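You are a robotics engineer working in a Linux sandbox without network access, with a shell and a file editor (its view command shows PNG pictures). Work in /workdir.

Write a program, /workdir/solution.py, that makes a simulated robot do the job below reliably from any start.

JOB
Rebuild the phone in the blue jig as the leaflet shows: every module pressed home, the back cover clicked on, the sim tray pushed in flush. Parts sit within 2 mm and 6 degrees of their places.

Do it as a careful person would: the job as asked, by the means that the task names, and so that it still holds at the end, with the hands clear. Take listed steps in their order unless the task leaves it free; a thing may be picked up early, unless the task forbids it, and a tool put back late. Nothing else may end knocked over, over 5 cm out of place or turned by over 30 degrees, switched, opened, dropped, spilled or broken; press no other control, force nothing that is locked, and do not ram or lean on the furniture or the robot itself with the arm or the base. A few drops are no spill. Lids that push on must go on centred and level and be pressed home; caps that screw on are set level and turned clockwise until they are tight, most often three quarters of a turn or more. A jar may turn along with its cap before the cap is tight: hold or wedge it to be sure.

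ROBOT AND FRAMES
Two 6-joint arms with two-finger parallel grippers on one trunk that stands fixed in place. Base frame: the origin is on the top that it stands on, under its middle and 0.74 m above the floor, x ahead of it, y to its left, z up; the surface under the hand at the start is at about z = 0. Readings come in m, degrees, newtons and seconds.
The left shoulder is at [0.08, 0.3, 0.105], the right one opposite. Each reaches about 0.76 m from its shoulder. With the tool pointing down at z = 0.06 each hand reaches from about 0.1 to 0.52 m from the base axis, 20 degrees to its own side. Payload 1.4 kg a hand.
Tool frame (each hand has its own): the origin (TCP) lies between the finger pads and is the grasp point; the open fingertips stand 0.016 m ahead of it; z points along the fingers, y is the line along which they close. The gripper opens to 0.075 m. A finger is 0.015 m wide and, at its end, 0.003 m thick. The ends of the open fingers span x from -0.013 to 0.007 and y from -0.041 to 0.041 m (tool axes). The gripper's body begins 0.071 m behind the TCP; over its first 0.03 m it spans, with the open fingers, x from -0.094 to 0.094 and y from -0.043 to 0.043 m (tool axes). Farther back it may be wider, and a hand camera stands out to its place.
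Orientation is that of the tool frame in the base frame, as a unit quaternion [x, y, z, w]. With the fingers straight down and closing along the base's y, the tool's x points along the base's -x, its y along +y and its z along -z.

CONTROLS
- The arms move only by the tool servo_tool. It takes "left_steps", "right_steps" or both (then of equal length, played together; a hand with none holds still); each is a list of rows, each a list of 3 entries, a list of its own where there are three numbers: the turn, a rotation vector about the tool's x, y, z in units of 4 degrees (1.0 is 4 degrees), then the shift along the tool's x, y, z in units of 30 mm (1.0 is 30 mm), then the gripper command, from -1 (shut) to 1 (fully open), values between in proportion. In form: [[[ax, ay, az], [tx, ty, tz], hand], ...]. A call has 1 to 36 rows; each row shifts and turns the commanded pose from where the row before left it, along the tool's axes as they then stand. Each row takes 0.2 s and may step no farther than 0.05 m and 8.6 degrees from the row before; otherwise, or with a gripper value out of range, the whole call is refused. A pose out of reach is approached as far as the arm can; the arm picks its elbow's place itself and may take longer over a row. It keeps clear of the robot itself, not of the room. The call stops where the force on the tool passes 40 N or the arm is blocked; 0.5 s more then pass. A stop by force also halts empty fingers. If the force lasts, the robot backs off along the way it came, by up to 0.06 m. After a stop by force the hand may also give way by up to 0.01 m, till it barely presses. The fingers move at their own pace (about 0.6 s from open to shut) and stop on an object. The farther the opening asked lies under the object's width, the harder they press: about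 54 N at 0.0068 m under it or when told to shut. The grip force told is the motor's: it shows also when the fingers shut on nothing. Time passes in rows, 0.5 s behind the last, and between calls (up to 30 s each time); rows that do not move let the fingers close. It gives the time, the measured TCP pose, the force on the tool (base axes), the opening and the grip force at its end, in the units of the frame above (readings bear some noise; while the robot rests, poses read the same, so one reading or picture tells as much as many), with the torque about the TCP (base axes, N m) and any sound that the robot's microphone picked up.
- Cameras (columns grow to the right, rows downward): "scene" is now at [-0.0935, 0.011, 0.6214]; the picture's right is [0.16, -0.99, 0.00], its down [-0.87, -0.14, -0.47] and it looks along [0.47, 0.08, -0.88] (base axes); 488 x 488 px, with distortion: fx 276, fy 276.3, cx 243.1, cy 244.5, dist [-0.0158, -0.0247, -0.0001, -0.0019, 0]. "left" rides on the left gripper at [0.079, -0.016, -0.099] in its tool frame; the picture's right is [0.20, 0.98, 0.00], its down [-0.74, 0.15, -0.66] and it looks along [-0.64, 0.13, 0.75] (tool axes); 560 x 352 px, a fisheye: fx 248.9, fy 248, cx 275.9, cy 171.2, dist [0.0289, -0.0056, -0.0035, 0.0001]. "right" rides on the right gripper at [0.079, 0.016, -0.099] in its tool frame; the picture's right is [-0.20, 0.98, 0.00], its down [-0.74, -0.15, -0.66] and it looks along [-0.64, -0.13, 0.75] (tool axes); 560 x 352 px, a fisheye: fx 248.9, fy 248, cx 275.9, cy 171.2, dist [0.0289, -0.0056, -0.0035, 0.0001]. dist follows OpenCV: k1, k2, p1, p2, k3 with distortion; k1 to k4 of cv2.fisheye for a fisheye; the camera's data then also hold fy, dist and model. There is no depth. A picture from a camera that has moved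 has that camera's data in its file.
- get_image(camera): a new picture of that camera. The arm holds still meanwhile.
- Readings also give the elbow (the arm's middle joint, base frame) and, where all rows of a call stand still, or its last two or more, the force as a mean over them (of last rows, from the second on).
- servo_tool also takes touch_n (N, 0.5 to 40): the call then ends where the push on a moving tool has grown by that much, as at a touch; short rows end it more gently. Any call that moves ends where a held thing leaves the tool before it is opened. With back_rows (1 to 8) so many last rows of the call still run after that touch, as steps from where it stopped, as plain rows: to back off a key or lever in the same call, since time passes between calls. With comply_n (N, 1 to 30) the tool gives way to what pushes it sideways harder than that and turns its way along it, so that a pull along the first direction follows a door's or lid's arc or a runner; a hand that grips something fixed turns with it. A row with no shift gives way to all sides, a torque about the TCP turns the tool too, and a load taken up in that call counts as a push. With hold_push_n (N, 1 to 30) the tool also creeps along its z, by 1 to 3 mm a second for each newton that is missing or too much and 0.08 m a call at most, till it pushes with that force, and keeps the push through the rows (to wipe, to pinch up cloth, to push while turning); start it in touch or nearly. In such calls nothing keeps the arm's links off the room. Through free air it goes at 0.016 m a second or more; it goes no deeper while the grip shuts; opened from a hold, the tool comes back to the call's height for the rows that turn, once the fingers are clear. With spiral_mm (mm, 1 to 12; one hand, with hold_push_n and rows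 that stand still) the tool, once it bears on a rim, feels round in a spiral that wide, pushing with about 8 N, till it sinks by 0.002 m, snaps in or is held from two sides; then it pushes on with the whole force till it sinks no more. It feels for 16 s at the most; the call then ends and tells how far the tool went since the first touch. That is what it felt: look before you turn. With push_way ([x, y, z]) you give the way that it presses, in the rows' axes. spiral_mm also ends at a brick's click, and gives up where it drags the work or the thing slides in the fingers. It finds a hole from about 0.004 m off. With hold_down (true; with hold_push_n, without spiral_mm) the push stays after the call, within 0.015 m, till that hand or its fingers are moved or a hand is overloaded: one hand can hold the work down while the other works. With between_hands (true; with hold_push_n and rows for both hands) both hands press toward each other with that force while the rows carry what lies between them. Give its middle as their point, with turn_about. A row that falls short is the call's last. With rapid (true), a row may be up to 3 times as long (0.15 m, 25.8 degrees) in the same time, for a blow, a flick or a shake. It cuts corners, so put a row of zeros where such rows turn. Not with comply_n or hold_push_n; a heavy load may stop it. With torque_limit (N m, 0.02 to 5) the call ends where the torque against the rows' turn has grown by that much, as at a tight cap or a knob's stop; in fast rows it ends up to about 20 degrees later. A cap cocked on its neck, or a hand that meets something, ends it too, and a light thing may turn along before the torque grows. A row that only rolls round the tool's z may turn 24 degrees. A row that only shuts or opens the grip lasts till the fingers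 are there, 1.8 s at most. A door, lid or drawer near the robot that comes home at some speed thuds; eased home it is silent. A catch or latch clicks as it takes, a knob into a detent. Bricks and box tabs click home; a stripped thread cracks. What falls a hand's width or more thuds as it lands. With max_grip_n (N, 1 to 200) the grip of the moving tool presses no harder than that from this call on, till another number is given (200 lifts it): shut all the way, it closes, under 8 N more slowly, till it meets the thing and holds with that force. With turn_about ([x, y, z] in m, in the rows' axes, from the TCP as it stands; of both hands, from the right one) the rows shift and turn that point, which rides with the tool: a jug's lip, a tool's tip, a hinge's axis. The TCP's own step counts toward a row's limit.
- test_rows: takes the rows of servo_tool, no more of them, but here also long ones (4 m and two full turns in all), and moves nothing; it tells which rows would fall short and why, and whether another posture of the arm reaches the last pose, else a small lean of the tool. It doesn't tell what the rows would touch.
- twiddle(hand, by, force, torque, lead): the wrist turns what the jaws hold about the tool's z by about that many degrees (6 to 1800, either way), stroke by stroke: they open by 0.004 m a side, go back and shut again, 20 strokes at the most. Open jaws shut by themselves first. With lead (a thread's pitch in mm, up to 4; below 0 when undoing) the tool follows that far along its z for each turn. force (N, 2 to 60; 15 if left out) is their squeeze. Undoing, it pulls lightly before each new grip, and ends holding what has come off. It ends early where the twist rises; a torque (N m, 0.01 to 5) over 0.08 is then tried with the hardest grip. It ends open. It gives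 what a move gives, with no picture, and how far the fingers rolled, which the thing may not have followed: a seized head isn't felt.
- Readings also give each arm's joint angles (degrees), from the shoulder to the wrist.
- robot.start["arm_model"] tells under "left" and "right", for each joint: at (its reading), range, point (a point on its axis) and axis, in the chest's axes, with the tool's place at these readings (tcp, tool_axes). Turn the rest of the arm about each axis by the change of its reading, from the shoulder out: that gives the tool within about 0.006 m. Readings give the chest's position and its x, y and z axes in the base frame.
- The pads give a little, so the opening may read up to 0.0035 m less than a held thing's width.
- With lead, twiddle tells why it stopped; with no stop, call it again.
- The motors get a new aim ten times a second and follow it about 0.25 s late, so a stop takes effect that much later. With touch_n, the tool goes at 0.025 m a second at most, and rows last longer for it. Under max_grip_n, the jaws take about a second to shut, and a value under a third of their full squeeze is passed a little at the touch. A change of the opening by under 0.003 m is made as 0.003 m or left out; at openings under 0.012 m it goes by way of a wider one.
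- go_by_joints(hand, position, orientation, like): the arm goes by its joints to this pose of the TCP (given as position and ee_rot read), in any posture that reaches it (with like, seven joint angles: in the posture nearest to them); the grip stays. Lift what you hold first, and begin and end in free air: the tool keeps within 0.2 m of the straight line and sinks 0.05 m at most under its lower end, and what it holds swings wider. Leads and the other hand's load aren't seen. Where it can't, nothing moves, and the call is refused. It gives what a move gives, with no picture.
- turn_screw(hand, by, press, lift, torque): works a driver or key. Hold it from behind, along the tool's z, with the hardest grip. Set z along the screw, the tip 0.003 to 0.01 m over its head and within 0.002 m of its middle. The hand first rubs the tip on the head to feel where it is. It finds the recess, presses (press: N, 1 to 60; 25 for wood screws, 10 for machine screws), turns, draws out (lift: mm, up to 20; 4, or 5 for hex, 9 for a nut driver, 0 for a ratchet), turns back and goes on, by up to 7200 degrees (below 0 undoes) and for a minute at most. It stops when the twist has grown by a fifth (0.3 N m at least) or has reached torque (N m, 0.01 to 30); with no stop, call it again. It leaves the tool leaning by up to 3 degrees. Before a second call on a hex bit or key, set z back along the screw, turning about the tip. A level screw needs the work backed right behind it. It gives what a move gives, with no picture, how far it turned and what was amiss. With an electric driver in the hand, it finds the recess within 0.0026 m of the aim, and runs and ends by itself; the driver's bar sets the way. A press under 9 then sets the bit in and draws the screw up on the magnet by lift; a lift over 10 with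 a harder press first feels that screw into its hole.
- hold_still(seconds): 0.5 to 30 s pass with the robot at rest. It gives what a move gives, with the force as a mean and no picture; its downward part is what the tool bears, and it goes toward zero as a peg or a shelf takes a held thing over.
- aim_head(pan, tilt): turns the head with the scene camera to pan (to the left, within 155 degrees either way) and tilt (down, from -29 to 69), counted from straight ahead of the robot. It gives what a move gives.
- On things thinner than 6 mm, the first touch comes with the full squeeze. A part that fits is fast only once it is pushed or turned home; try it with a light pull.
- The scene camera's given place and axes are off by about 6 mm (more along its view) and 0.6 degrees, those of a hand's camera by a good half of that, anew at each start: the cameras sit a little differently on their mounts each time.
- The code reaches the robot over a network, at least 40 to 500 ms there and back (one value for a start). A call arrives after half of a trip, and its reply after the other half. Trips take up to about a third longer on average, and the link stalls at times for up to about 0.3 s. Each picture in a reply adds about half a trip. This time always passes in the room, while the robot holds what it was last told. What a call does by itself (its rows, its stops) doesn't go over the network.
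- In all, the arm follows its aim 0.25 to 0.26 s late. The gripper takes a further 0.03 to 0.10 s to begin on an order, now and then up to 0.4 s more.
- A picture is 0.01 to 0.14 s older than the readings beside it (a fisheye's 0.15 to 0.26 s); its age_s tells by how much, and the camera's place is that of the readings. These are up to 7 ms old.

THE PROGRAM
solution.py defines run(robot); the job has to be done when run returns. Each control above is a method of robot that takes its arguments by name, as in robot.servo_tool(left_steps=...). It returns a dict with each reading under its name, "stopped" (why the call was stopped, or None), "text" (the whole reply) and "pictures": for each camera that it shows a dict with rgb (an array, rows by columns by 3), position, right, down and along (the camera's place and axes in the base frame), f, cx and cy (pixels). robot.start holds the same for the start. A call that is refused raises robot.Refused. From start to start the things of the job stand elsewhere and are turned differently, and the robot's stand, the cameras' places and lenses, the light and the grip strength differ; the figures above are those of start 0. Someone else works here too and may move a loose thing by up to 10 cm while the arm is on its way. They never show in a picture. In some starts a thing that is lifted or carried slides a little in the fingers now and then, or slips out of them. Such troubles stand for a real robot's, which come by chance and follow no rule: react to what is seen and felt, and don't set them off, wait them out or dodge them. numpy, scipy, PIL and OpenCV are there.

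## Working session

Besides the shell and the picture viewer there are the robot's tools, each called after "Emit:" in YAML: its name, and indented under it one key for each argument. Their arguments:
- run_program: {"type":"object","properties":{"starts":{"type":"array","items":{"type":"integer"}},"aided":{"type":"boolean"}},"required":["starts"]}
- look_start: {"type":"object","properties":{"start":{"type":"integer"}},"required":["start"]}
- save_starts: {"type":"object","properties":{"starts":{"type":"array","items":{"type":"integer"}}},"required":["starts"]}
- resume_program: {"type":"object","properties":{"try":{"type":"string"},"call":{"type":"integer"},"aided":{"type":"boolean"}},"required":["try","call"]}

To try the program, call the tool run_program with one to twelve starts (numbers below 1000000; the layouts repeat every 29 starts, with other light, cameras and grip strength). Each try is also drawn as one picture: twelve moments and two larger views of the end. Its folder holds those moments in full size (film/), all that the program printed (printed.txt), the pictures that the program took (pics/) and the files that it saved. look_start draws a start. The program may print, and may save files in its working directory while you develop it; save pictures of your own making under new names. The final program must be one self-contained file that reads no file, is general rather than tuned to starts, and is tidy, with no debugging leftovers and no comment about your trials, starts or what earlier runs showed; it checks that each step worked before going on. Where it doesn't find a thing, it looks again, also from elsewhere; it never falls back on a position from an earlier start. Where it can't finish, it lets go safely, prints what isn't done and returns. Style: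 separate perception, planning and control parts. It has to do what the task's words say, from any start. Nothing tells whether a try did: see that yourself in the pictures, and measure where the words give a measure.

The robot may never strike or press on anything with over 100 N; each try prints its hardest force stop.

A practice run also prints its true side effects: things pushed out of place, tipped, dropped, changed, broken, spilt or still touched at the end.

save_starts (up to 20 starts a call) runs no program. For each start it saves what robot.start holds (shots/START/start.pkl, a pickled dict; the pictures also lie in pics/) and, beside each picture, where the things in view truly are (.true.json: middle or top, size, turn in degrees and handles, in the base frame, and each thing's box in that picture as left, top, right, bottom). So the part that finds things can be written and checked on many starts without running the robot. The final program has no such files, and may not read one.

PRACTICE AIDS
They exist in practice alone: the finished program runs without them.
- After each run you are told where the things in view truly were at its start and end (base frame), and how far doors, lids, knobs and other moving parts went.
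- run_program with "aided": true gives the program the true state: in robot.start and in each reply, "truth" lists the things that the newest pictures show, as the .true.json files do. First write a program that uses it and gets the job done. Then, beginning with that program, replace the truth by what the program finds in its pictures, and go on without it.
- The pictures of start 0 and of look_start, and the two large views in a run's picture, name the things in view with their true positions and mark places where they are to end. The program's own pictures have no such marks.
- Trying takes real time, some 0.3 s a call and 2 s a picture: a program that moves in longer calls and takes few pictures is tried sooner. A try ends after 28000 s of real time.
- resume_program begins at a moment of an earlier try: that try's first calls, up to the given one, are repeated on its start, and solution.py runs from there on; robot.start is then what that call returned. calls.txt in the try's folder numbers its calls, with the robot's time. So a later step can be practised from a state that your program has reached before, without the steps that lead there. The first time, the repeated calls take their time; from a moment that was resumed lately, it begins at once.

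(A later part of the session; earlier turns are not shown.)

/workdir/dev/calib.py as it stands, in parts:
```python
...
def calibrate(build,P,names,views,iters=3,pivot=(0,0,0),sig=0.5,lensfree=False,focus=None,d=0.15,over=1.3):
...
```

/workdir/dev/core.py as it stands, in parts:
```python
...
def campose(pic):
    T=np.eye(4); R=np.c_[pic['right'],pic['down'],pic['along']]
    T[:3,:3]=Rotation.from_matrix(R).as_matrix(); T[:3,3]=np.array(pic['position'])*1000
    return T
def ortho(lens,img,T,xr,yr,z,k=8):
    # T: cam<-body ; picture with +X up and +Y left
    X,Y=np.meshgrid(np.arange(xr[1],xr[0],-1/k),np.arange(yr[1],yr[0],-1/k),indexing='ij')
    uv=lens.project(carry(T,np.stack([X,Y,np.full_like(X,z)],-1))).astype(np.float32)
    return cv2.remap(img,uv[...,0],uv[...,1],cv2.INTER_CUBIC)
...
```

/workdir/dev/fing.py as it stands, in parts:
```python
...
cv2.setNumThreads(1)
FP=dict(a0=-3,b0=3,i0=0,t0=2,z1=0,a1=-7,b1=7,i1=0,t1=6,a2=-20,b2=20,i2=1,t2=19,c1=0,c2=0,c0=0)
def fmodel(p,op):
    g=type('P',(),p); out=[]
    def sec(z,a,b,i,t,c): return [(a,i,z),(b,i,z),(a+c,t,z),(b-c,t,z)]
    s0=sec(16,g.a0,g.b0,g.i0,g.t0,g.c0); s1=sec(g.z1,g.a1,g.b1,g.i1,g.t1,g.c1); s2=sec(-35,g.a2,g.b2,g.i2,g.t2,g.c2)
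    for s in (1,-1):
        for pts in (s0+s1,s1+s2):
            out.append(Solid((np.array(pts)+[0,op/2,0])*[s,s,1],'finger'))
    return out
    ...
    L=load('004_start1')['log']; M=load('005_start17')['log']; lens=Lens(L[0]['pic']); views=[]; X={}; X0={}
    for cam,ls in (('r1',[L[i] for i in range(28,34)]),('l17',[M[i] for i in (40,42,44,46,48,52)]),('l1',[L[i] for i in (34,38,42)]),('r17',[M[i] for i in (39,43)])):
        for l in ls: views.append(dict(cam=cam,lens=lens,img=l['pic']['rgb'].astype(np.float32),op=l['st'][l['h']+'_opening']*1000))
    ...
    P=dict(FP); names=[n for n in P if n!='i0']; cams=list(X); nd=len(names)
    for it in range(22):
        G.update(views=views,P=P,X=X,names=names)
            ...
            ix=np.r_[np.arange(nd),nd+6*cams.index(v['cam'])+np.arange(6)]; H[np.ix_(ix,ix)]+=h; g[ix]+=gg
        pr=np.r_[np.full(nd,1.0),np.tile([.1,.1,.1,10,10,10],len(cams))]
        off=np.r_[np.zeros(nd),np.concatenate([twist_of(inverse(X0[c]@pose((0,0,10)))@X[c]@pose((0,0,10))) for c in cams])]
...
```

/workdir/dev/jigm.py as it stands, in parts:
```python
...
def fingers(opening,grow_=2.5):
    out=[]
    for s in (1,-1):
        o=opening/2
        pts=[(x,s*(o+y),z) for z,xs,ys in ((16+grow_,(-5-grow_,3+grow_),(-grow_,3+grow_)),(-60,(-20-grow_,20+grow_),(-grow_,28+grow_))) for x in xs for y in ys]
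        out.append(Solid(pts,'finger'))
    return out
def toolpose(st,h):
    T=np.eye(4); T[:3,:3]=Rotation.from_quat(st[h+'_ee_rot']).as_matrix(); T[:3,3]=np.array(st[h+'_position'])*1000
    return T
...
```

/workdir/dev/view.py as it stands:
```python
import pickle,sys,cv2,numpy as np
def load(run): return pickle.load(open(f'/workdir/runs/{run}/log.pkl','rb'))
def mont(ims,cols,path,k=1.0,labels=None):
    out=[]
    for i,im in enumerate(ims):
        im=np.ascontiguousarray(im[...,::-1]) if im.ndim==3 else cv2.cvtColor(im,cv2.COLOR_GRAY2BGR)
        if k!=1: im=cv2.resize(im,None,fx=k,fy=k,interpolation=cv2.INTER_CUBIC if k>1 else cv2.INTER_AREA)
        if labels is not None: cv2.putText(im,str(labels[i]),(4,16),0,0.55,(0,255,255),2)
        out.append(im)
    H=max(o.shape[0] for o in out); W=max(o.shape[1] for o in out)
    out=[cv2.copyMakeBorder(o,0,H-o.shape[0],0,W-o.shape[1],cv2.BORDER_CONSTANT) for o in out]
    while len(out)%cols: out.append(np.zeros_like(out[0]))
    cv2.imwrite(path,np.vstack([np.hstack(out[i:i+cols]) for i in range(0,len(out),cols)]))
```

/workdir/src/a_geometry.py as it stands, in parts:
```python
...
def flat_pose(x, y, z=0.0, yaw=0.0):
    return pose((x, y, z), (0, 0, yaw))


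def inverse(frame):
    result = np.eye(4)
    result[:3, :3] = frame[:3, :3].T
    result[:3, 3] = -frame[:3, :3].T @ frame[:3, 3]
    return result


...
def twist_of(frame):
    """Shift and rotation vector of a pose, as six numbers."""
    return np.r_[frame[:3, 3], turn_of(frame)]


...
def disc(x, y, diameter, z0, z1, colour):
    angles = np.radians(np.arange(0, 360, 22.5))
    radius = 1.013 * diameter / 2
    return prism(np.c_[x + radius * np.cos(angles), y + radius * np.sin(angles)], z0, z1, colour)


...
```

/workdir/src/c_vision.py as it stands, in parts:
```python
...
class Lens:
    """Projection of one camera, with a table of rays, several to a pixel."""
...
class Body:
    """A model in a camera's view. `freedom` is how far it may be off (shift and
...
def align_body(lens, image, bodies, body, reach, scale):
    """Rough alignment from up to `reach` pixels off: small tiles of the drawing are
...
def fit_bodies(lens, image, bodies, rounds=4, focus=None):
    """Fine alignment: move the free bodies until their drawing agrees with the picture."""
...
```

View /tmp/a.png

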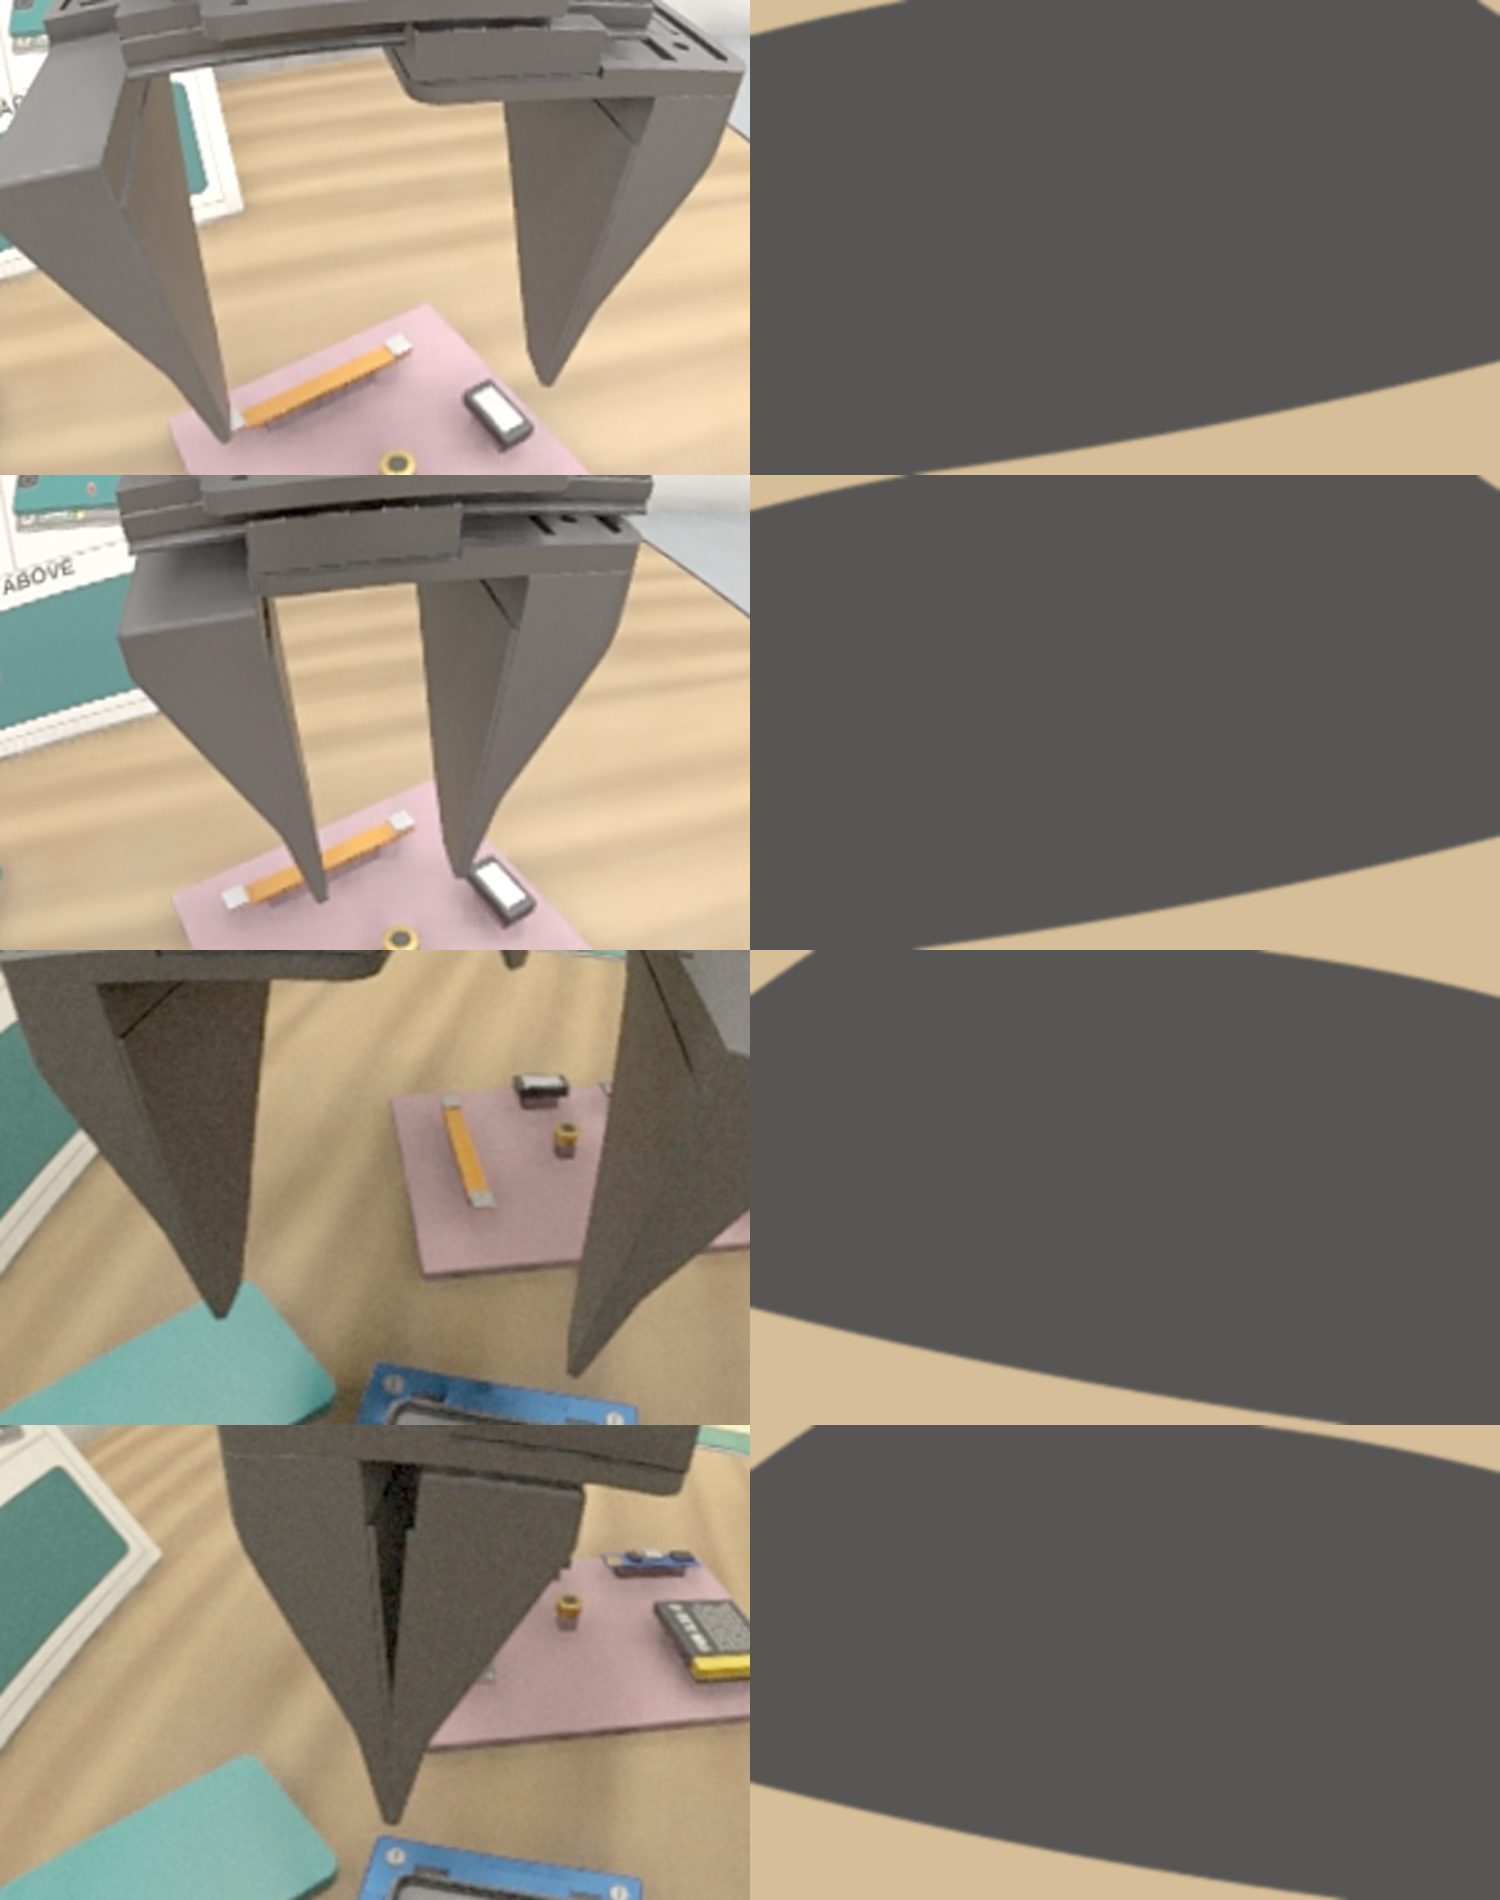

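```bash
cd /workdir/dev && sed -i 's/\*\[s,s,1\]/*[1,s,1]/; s/HIDE=.*/HIDE=[span(-30,14,-80,80,-70,-33,"finger")]/; s/a0=-3,b0=3,i0=0,t0=2,z1=0,a1=-7,b1=7,i1=0,t1=6,a2=-20,b2=20,i2=1,t2=19/a0=-3,b0=3,i0=0,t0=1.5,z1=0,a1=-10,b1=6,i1=0,t1=6,a2=-30,b2=13,i2=1,t2=19/' fing.py && OMP_NUM_THREADS=1 timeout 560 python fing.py 2>&1 | tail -n 32
```

```text
r1 [0.5577492374516385, 0.453048986838232] [-10.95  -1.45   9.44  -0.23   0.16   0.17]
l17 [0.4839791090723957, 0.35151456442686557] [-4.47 -2.83 -6.37  0.3   0.11 -0.15]
l1 [0.4944370586600259, 0.37420602037197903] [-7.11 -5.31  2.43  0.37  0.1  -0.18]
r17 [0.32478231022897336, 0.25565841982661375] [-4.11 -1.29  3.15 -0.    0.11 -0.02]
0 0.492 2.35
1 0.532 2.30
2 0.566 1.77
3 0.599 1.35
4 0.624 0.96
5 0.646 0.71
6 0.661 0.89
7 0.675 1.25
8 0.683 0.77
9 0.687 0.50
10 0.692 0.69
11 0.701 0.64
12 0.718 0.67
13 0.743 0.63
14 0.760 0.63
15 0.768 0.53
16 0.770 0.54
17 0.773 0.62
18 0.776 0.70
19 0.776 0.72
20 0.778 0.72
21 0.781 0.84
{'a0': -6.78, 'b0': 4.19, 'i0': 0, 't0': 2.67, 'z1': -2.79, 'a1': -23.37, 'b1': 5.49, 'i1': 0.11, 't1': 5.59, 'a2': -33.81, 'b2': 7.81, 'i2': 1.25, 't2': 13.54, 'c1': 0.71, 'c2': 0.25, 'c0': 0.25}
r1 [-4.46 -1.4  10.18  0.54  0.99  0.32] cam in tool [  82.31   16.25 -105.3 ]
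l17 [ 1.26 -3.15 -6.92  0.08  0.59 -0.56] cam in tool [ 77.75 -12.47 -92.37]
l1 [-0.77 -5.35  2.73  0.27  0.99 -0.01] cam in tool [  81.74  -12.85 -101.22]
r17 [-1.11 -1.46 -0.2  -0.28 -0.82 -0.4 ] cam in tool [  77.72   19.72 -100.46]
```

View /tmp/a.png

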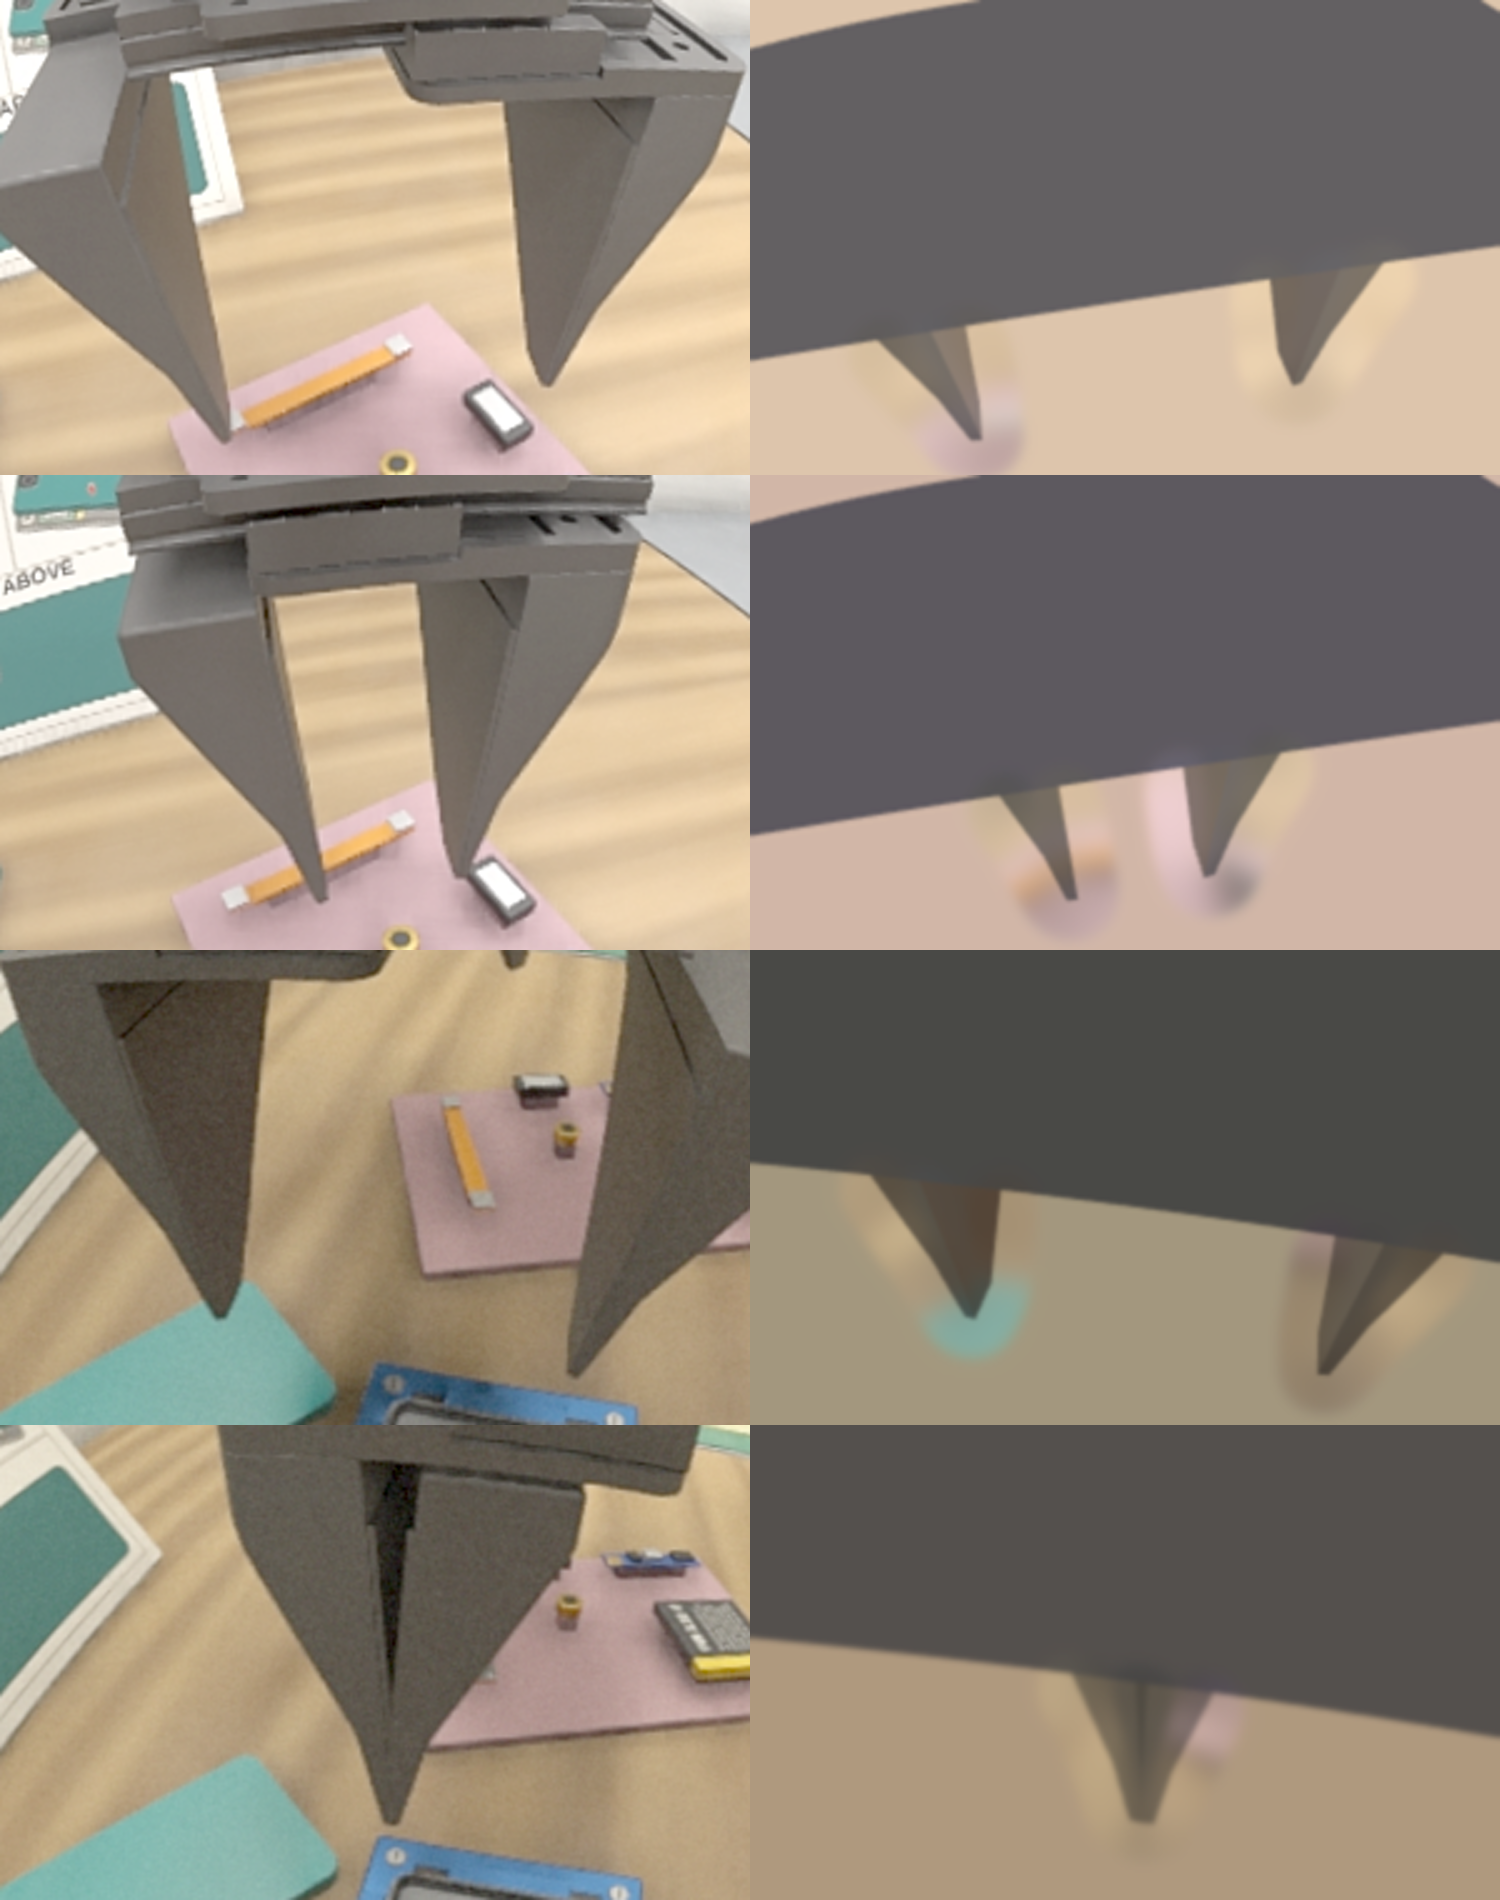

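```bash
cd /workdir/dev && sed -i 's/HIDE=.*/HIDE=[span(-30,8,-80,80,-80,-46,"finger")]/; s/^FP=.*/FP=dict(a0=-7,b0=4,i0=0,t0=1.6,z1=-2.8,a1=-17,b1=5.5,i1=0.1,t1=5.6,a2=-40,b2=8,i2=1.6,t2=18,c1=0,c2=0,c0=0)/; s/sec(-35,/sec(-50,/; s/names=\[n for n in P if n!=.i0.\]/names=[n for n in P if n not in ("i0","c0","c1","c2")]/; /for n in (.c0.,.c1.,.c2.): P/d; s/np.full(nd,1.0)/np.full(nd,0.3)/; s/range(22)/range(30)/' fing.py && OMP_NUM_THREADS=1 timeout 560 python fing.py 2>&1 | tail -n 12
```

```text
23 0.857 0.30
24 0.856 1.25
25 0.854 0.70
26 0.854 0.18
27 0.853 1.22
28 0.852 1.04
29 0.851 0.42
{'a0': -7.7, 'b0': 4.47, 'i0': 0, 't0': 2.73, 'z1': -11.12, 'a1': -31.83, 'b1': 4.67, 'i1': 0.79, 't1': 7.47, 'a2': -50.01, 'b2': 5.25, 'i2': 2.87, 't2': 23.23, 'c1': 0, 'c2': 0, 'c0': 0}
r1 [-4.24 -1.54 10.32  0.26  0.3   0.18] cam in tool [  80.78   17.12 -106.34]
l17 [ 1.41 -3.02 -6.86  0.4  -0.17 -0.32] cam in tool [ 76.31 -13.46 -93.37]
l1 [-0.55 -5.34  2.77  0.26  0.04 -0.18] cam in tool [  79.86  -12.61 -102.61]
r17 [-1.63 -1.35 -0.15 -0.03  0.46  0.03] cam in tool [ 80.63  18.59 -98.82]
```

View /tmp/a.png

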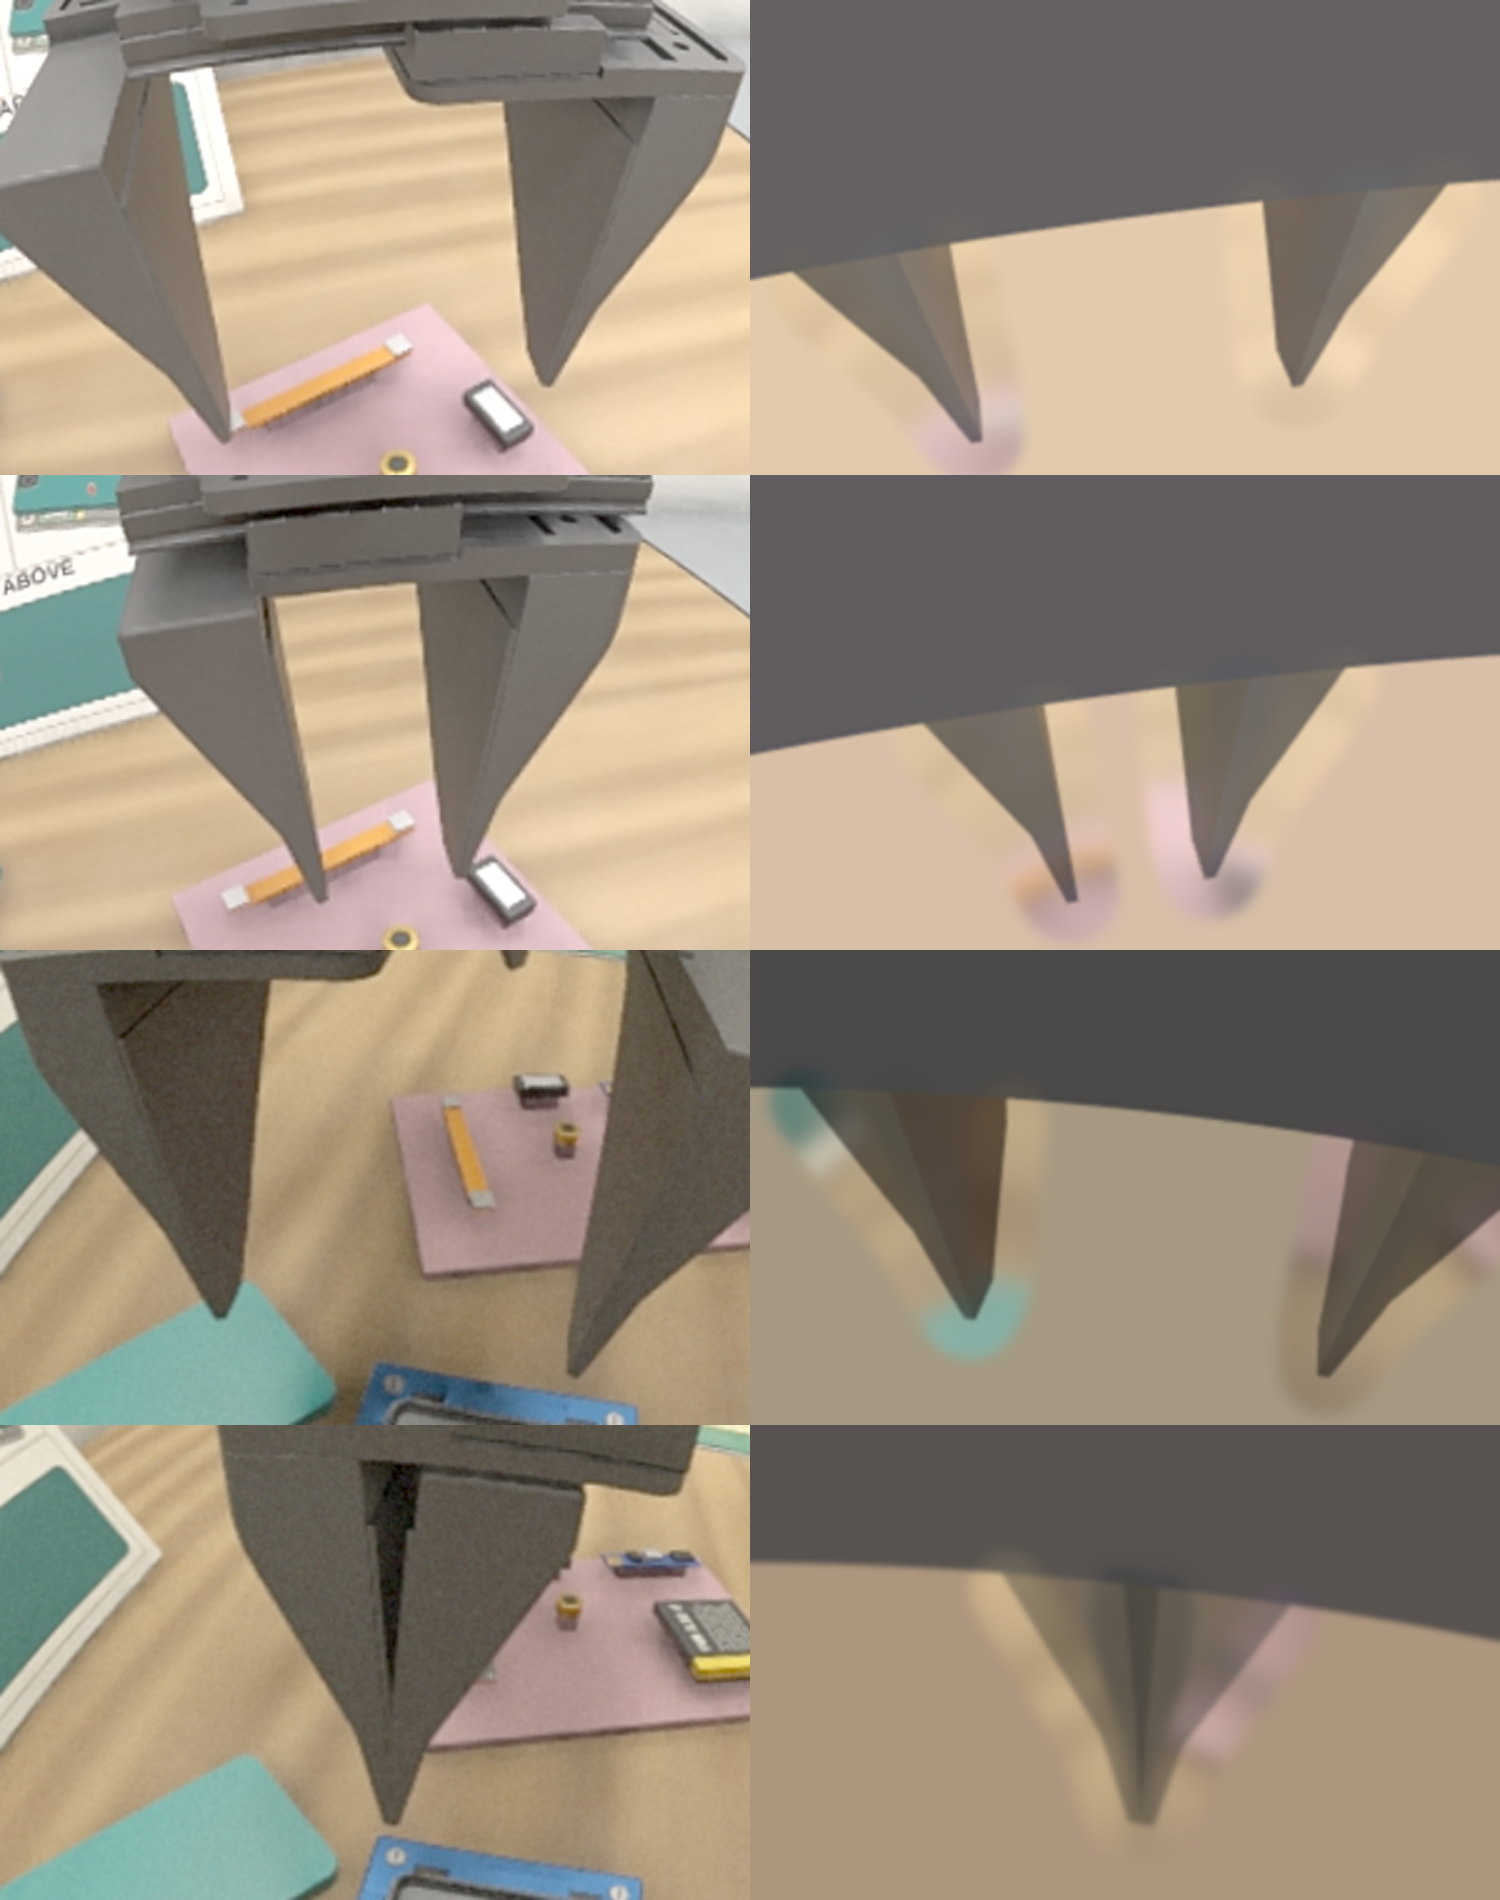

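```bash
cd /workdir/dev && sed -i 's/^FP=.*/FP={"a0": -7.7, "b0": 4.47, "i0": 0, "t0": 2.73, "z1": -11.12, "a1": -31.83, "b1": 4.67, "i1": 0.79, "t1": 7.47, "a2": -50.01, "b2": 5.25, "i2": 2.87, "t2": 23.23, "c1": 0, "c2": 0, "c0": 0}/; s/not in ("i0","c0"/not in ("c0"/; s/range(28,34)/range(28,33)/; s/(40,42,44,46,48,52)/(40,42,46,48,52)/; s/range(30)/range(16)/' fing.py && OMP_NUM_THREADS=1 timeout 560 python fing.py 2>&1 | tail -n 8; python - <<'E'
from view import *
L=load('004_start1')['log']; print([L[i]['st']['right_opening'] for i in range(28,34)])
M=load('005_start17')['log']
ims=[M[i]['pic']['rgb'][::-1,::-1][150:352,120:440] for i in (34,35,36,38)]
mont(ims,2,'/tmp/a.png',2.6)
E
```

```text
13 0.920 0.35
14 0.920 0.07
15 0.920 0.65
{'a0': -7.15, 'b0': 4.78, 'i0': -0.14, 't0': 2.71, 'z1': -10.15, 'a1': -31.48, 'b1': 4.48, 'i1': 0.83, 't1': 7.56, 'a2': -57.25, 'b2': 4.66, 'i2': 3.25, 't2': 24.07, 'c1': 0, 'c2': 0, 'c0': 0}
r1 [-4.39 -1.42  9.5   0.07  0.33  0.11] cam in tool [  80.76   17.63 -105.72]
l17 [ 1.32 -2.99 -7.27  0.54 -0.07 -0.25] cam in tool [ 76.54 -13.8  -92.8 ]
l1 [-0.66 -5.35  2.38  0.33 -0.05 -0.2 ] cam in tool [  79.82  -12.7  -102.32]
r17 [-1.72 -1.38 -0.57 -0.2   0.37 -0.04] cam in tool [ 80.53  19.   -98.47]
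[0.075, 0.06, 0.045, 0.03, 0.015, 0.0]
```

View /tmp/a.png

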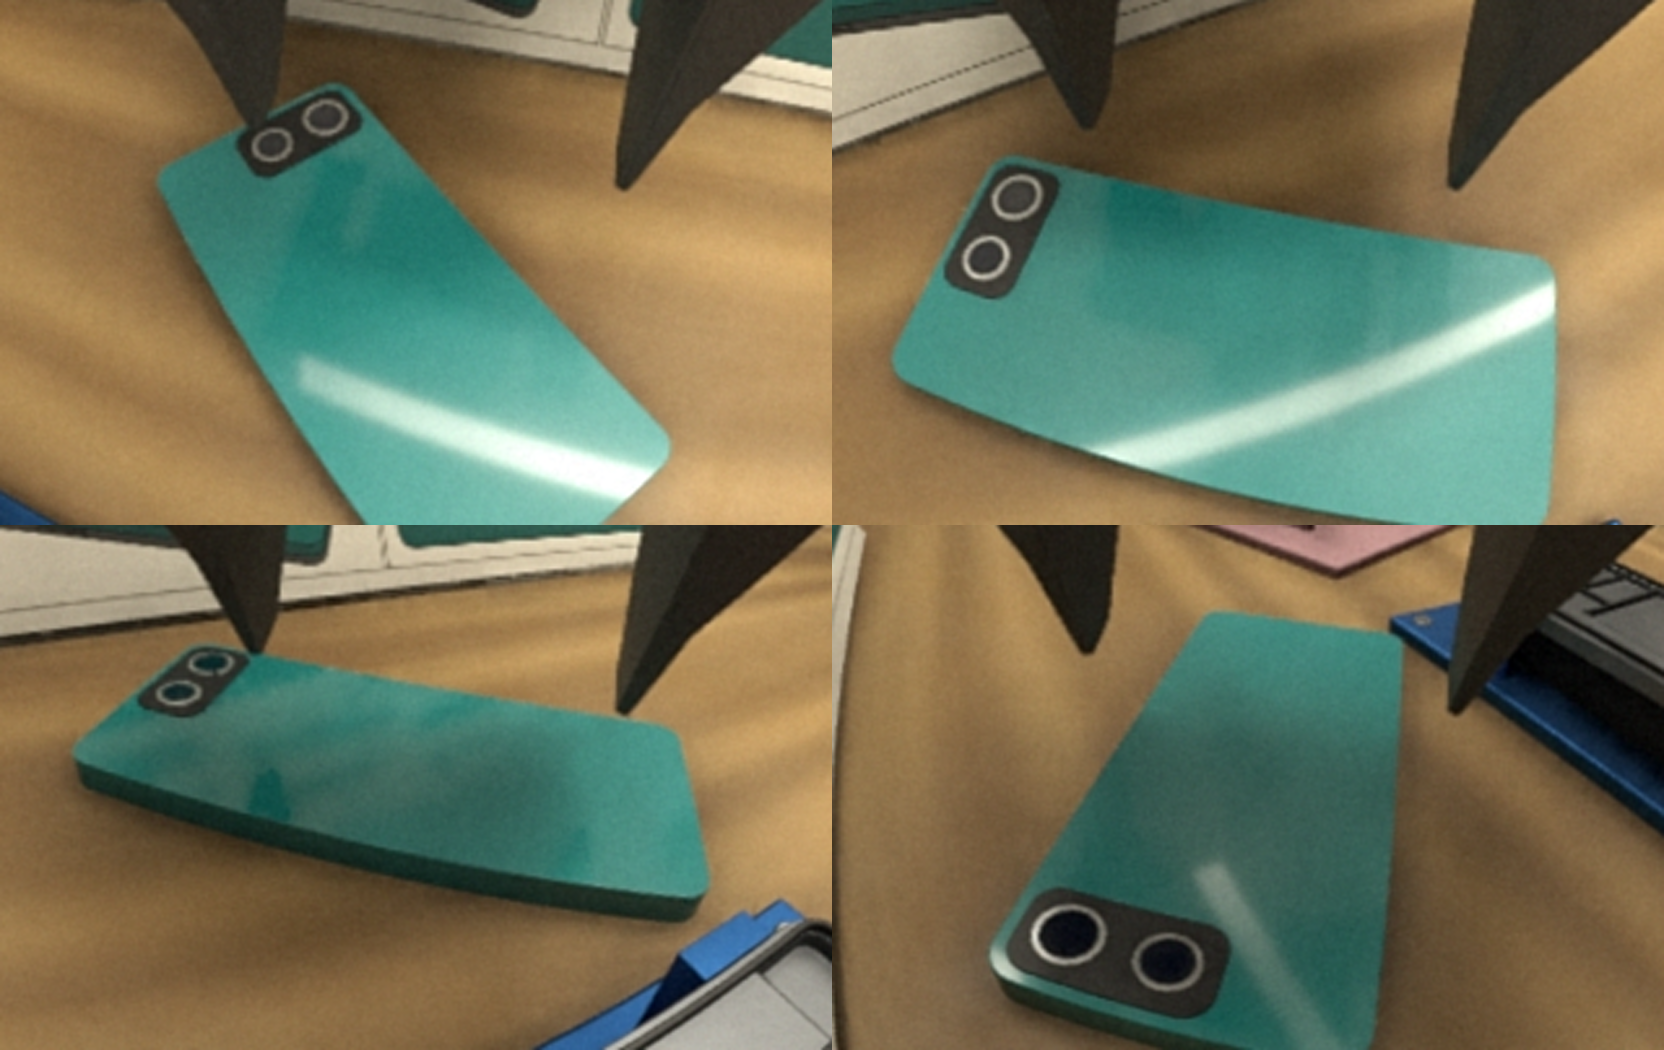

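```bash
cd /workdir/dev && cat > cov.py <<'E'
from calib import *
CP=dict(w=60,l=132,h=8,r=5.3,wx=10.5,wy=55,wl=33,ww=17,wr=4,wh=0.2,ax=18.6,ad=12,ag=9.5,bx=2,bd=11,bg=8.5,ay=55)
def cover(p):
    g=type('P',(),p)
    return [box(0,0,g.w,g.l,0,g.h,'teal',g.r),box(g.wx,g.wy,g.wl,g.ww,1,g.h+.1,'black',g.wr),disc(g.ax,g.ay,g.ad,1,g.h+.2,'steel'),disc(g.bx,g.ay,g.bd,1,g.h+.2,'steel'),disc(g.ax,g.ay,g.ag,1,g.h+.25,'glass'),disc(g.bx,g.ay,g.bg,1,g.h+.25,'glass')]
if __name__=='__main__':
    L=load('005_start17')['log']; lens=Lens(L[0]['pic']); views=[]
    for i in (0,3,9,10,12,13,16,34,35,36,37,38):
        l=L[i]; C=inverse(campose(l['pic'])); img=l['pic']['rgb'].astype(np.float32)
        b=Body(cover(CP),C@flat_pose(381,80,4,-41),(15,15,8,4,4,4),(0,0,8)); f=Body(fingers(75),C@toolpose(l['st'],l['h']),mask=True)
        m=[align_body(lens,img,[b,f],b,r,k) for r,k in ((40,3),(16,2),(6,1))]
        fit_bodies(lens,img,[b,f],6); print(i,np.array(m),twist_of(inverse(C)@b.pose),'%.2f'%b.match,b.spread)
        if b.match>0.7: views.append(dict(i=i,lens=lens,img=img,pose=b.pose,others=[f]))
    P=calibrate(cover,CP,[n for n in CP if n not in ('l','wh')],views,8,(0,0,8))
E
OMP_NUM_THREADS=1 timeout 560 python cov.py
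```

```text
0 [0.73 0.7  0.58] [378.94  74.12   0.3    0.19   1.34 -41.17] 0.90 [0.18 0.08 0.22 0.16 0.14 0.12]
3 [0.63 0.64 0.49] [379.37  77.34  -3.93   1.25   1.91 -40.89] 0.82 [0.2  0.09 0.15 0.1  0.11 0.12]
9 [0.69 0.67 0.6 ] [384.07  69.87  -5.96  -0.97  -0.42 -41.44] 0.92 [0.75 0.11 0.75 0.27 0.34 0.24]
10 [0.65 0.62 0.55] [378.15  76.15  -1.21  -0.45   1.99 -41.97] 0.89 [0.19 0.06 0.13 0.21 0.19 0.23]
12 [0.63 0.62 0.56] [382.03  77.35  -3.54   0.31   1.27 -41.07] 0.89 [0.23 0.07 0.13 0.12 0.08 0.2 ]
13 [0.64 0.64 0.62] [389.78  72.59  -6.53  -0.24  -0.75 -41.08] 0.81 [0.48 0.1  0.36 0.14 0.18 0.18]
16 [0.69 0.63 0.56] [391.58  61.87 -17.07  -2.02  -2.29 -41.64] 0.86 [1.37 0.16 1.32 0.39 0.5  0.35]
34 [0.75 0.75 0.65] [380.19  78.54   6.05  -0.18   1.65 -41.46] 0.86 [0.03 0.07 0.1  0.13 0.2  0.05]
35 [0.71 0.71 0.64] [380.18  78.66   7.49   0.55   1.54 -41.47] 0.89 [0.02 0.05 0.04 0.09 0.1  0.03]
36 [0.74 0.72 0.67] [379.82  78.78  -0.12   1.27   1.41 -40.49] 0.85 [0.06 0.06 0.05 0.09 0.06 0.09]
37 [0.62 0.63 0.57] [382.15  80.56   3.73   0.91   2.88 -41.74] 0.85 [0.03 0.06 0.14 0.15 0.31 0.06]
38 [0.7  0.7  0.65] [381.52  81.05   3.82  -0.13   1.82 -41.63] 0.86 [0.03 0.05 0.06 0.05 0.13 0.04]
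it 0 match 0.865 maxstep 0.51 1s
it 1 match 0.879 maxstep 0.35 1s
it 2 match 0.884 maxstep 0.20 1s
it 3 match 0.886 maxstep 0.08 1s
it 4 match 0.887 maxstep 0.07 1s
it 5 match 0.888 maxstep 0.06 1s
it 6 match 0.888 maxstep 0.06 1s
it 7 match 0.889 maxstep 0.04 1s
w=59.28, h=7.49, r=5.76, wx=10.65, wy=54.69, wl=33.76, ww=18.22, wr=4.77, ax=18.97, ad=12.13, ag=9.42, bx=2.61, bd=10.83, bg=8.35, ay=54.61
```

```bash
cd /workdir/dev && cat > t15.py <<'E'
from core import *
ims=[]
for s in range(20):
    st=pickle.load(open(f'/workdir/shots/{s}/start.pkl','rb')); p=st['pictures']['scene']
    lens=Lens(p); im=ortho(lens,p['rgb'],inverse(campose(p)),(20,560),(-400,560),8,0.43)
    ims.append(im)
mont(ims,4,'/tmp/a.png',labels=list(range(20)))
E
OMP_NUM_THREADS=1 python t15.py
```

```text
(no output)
```

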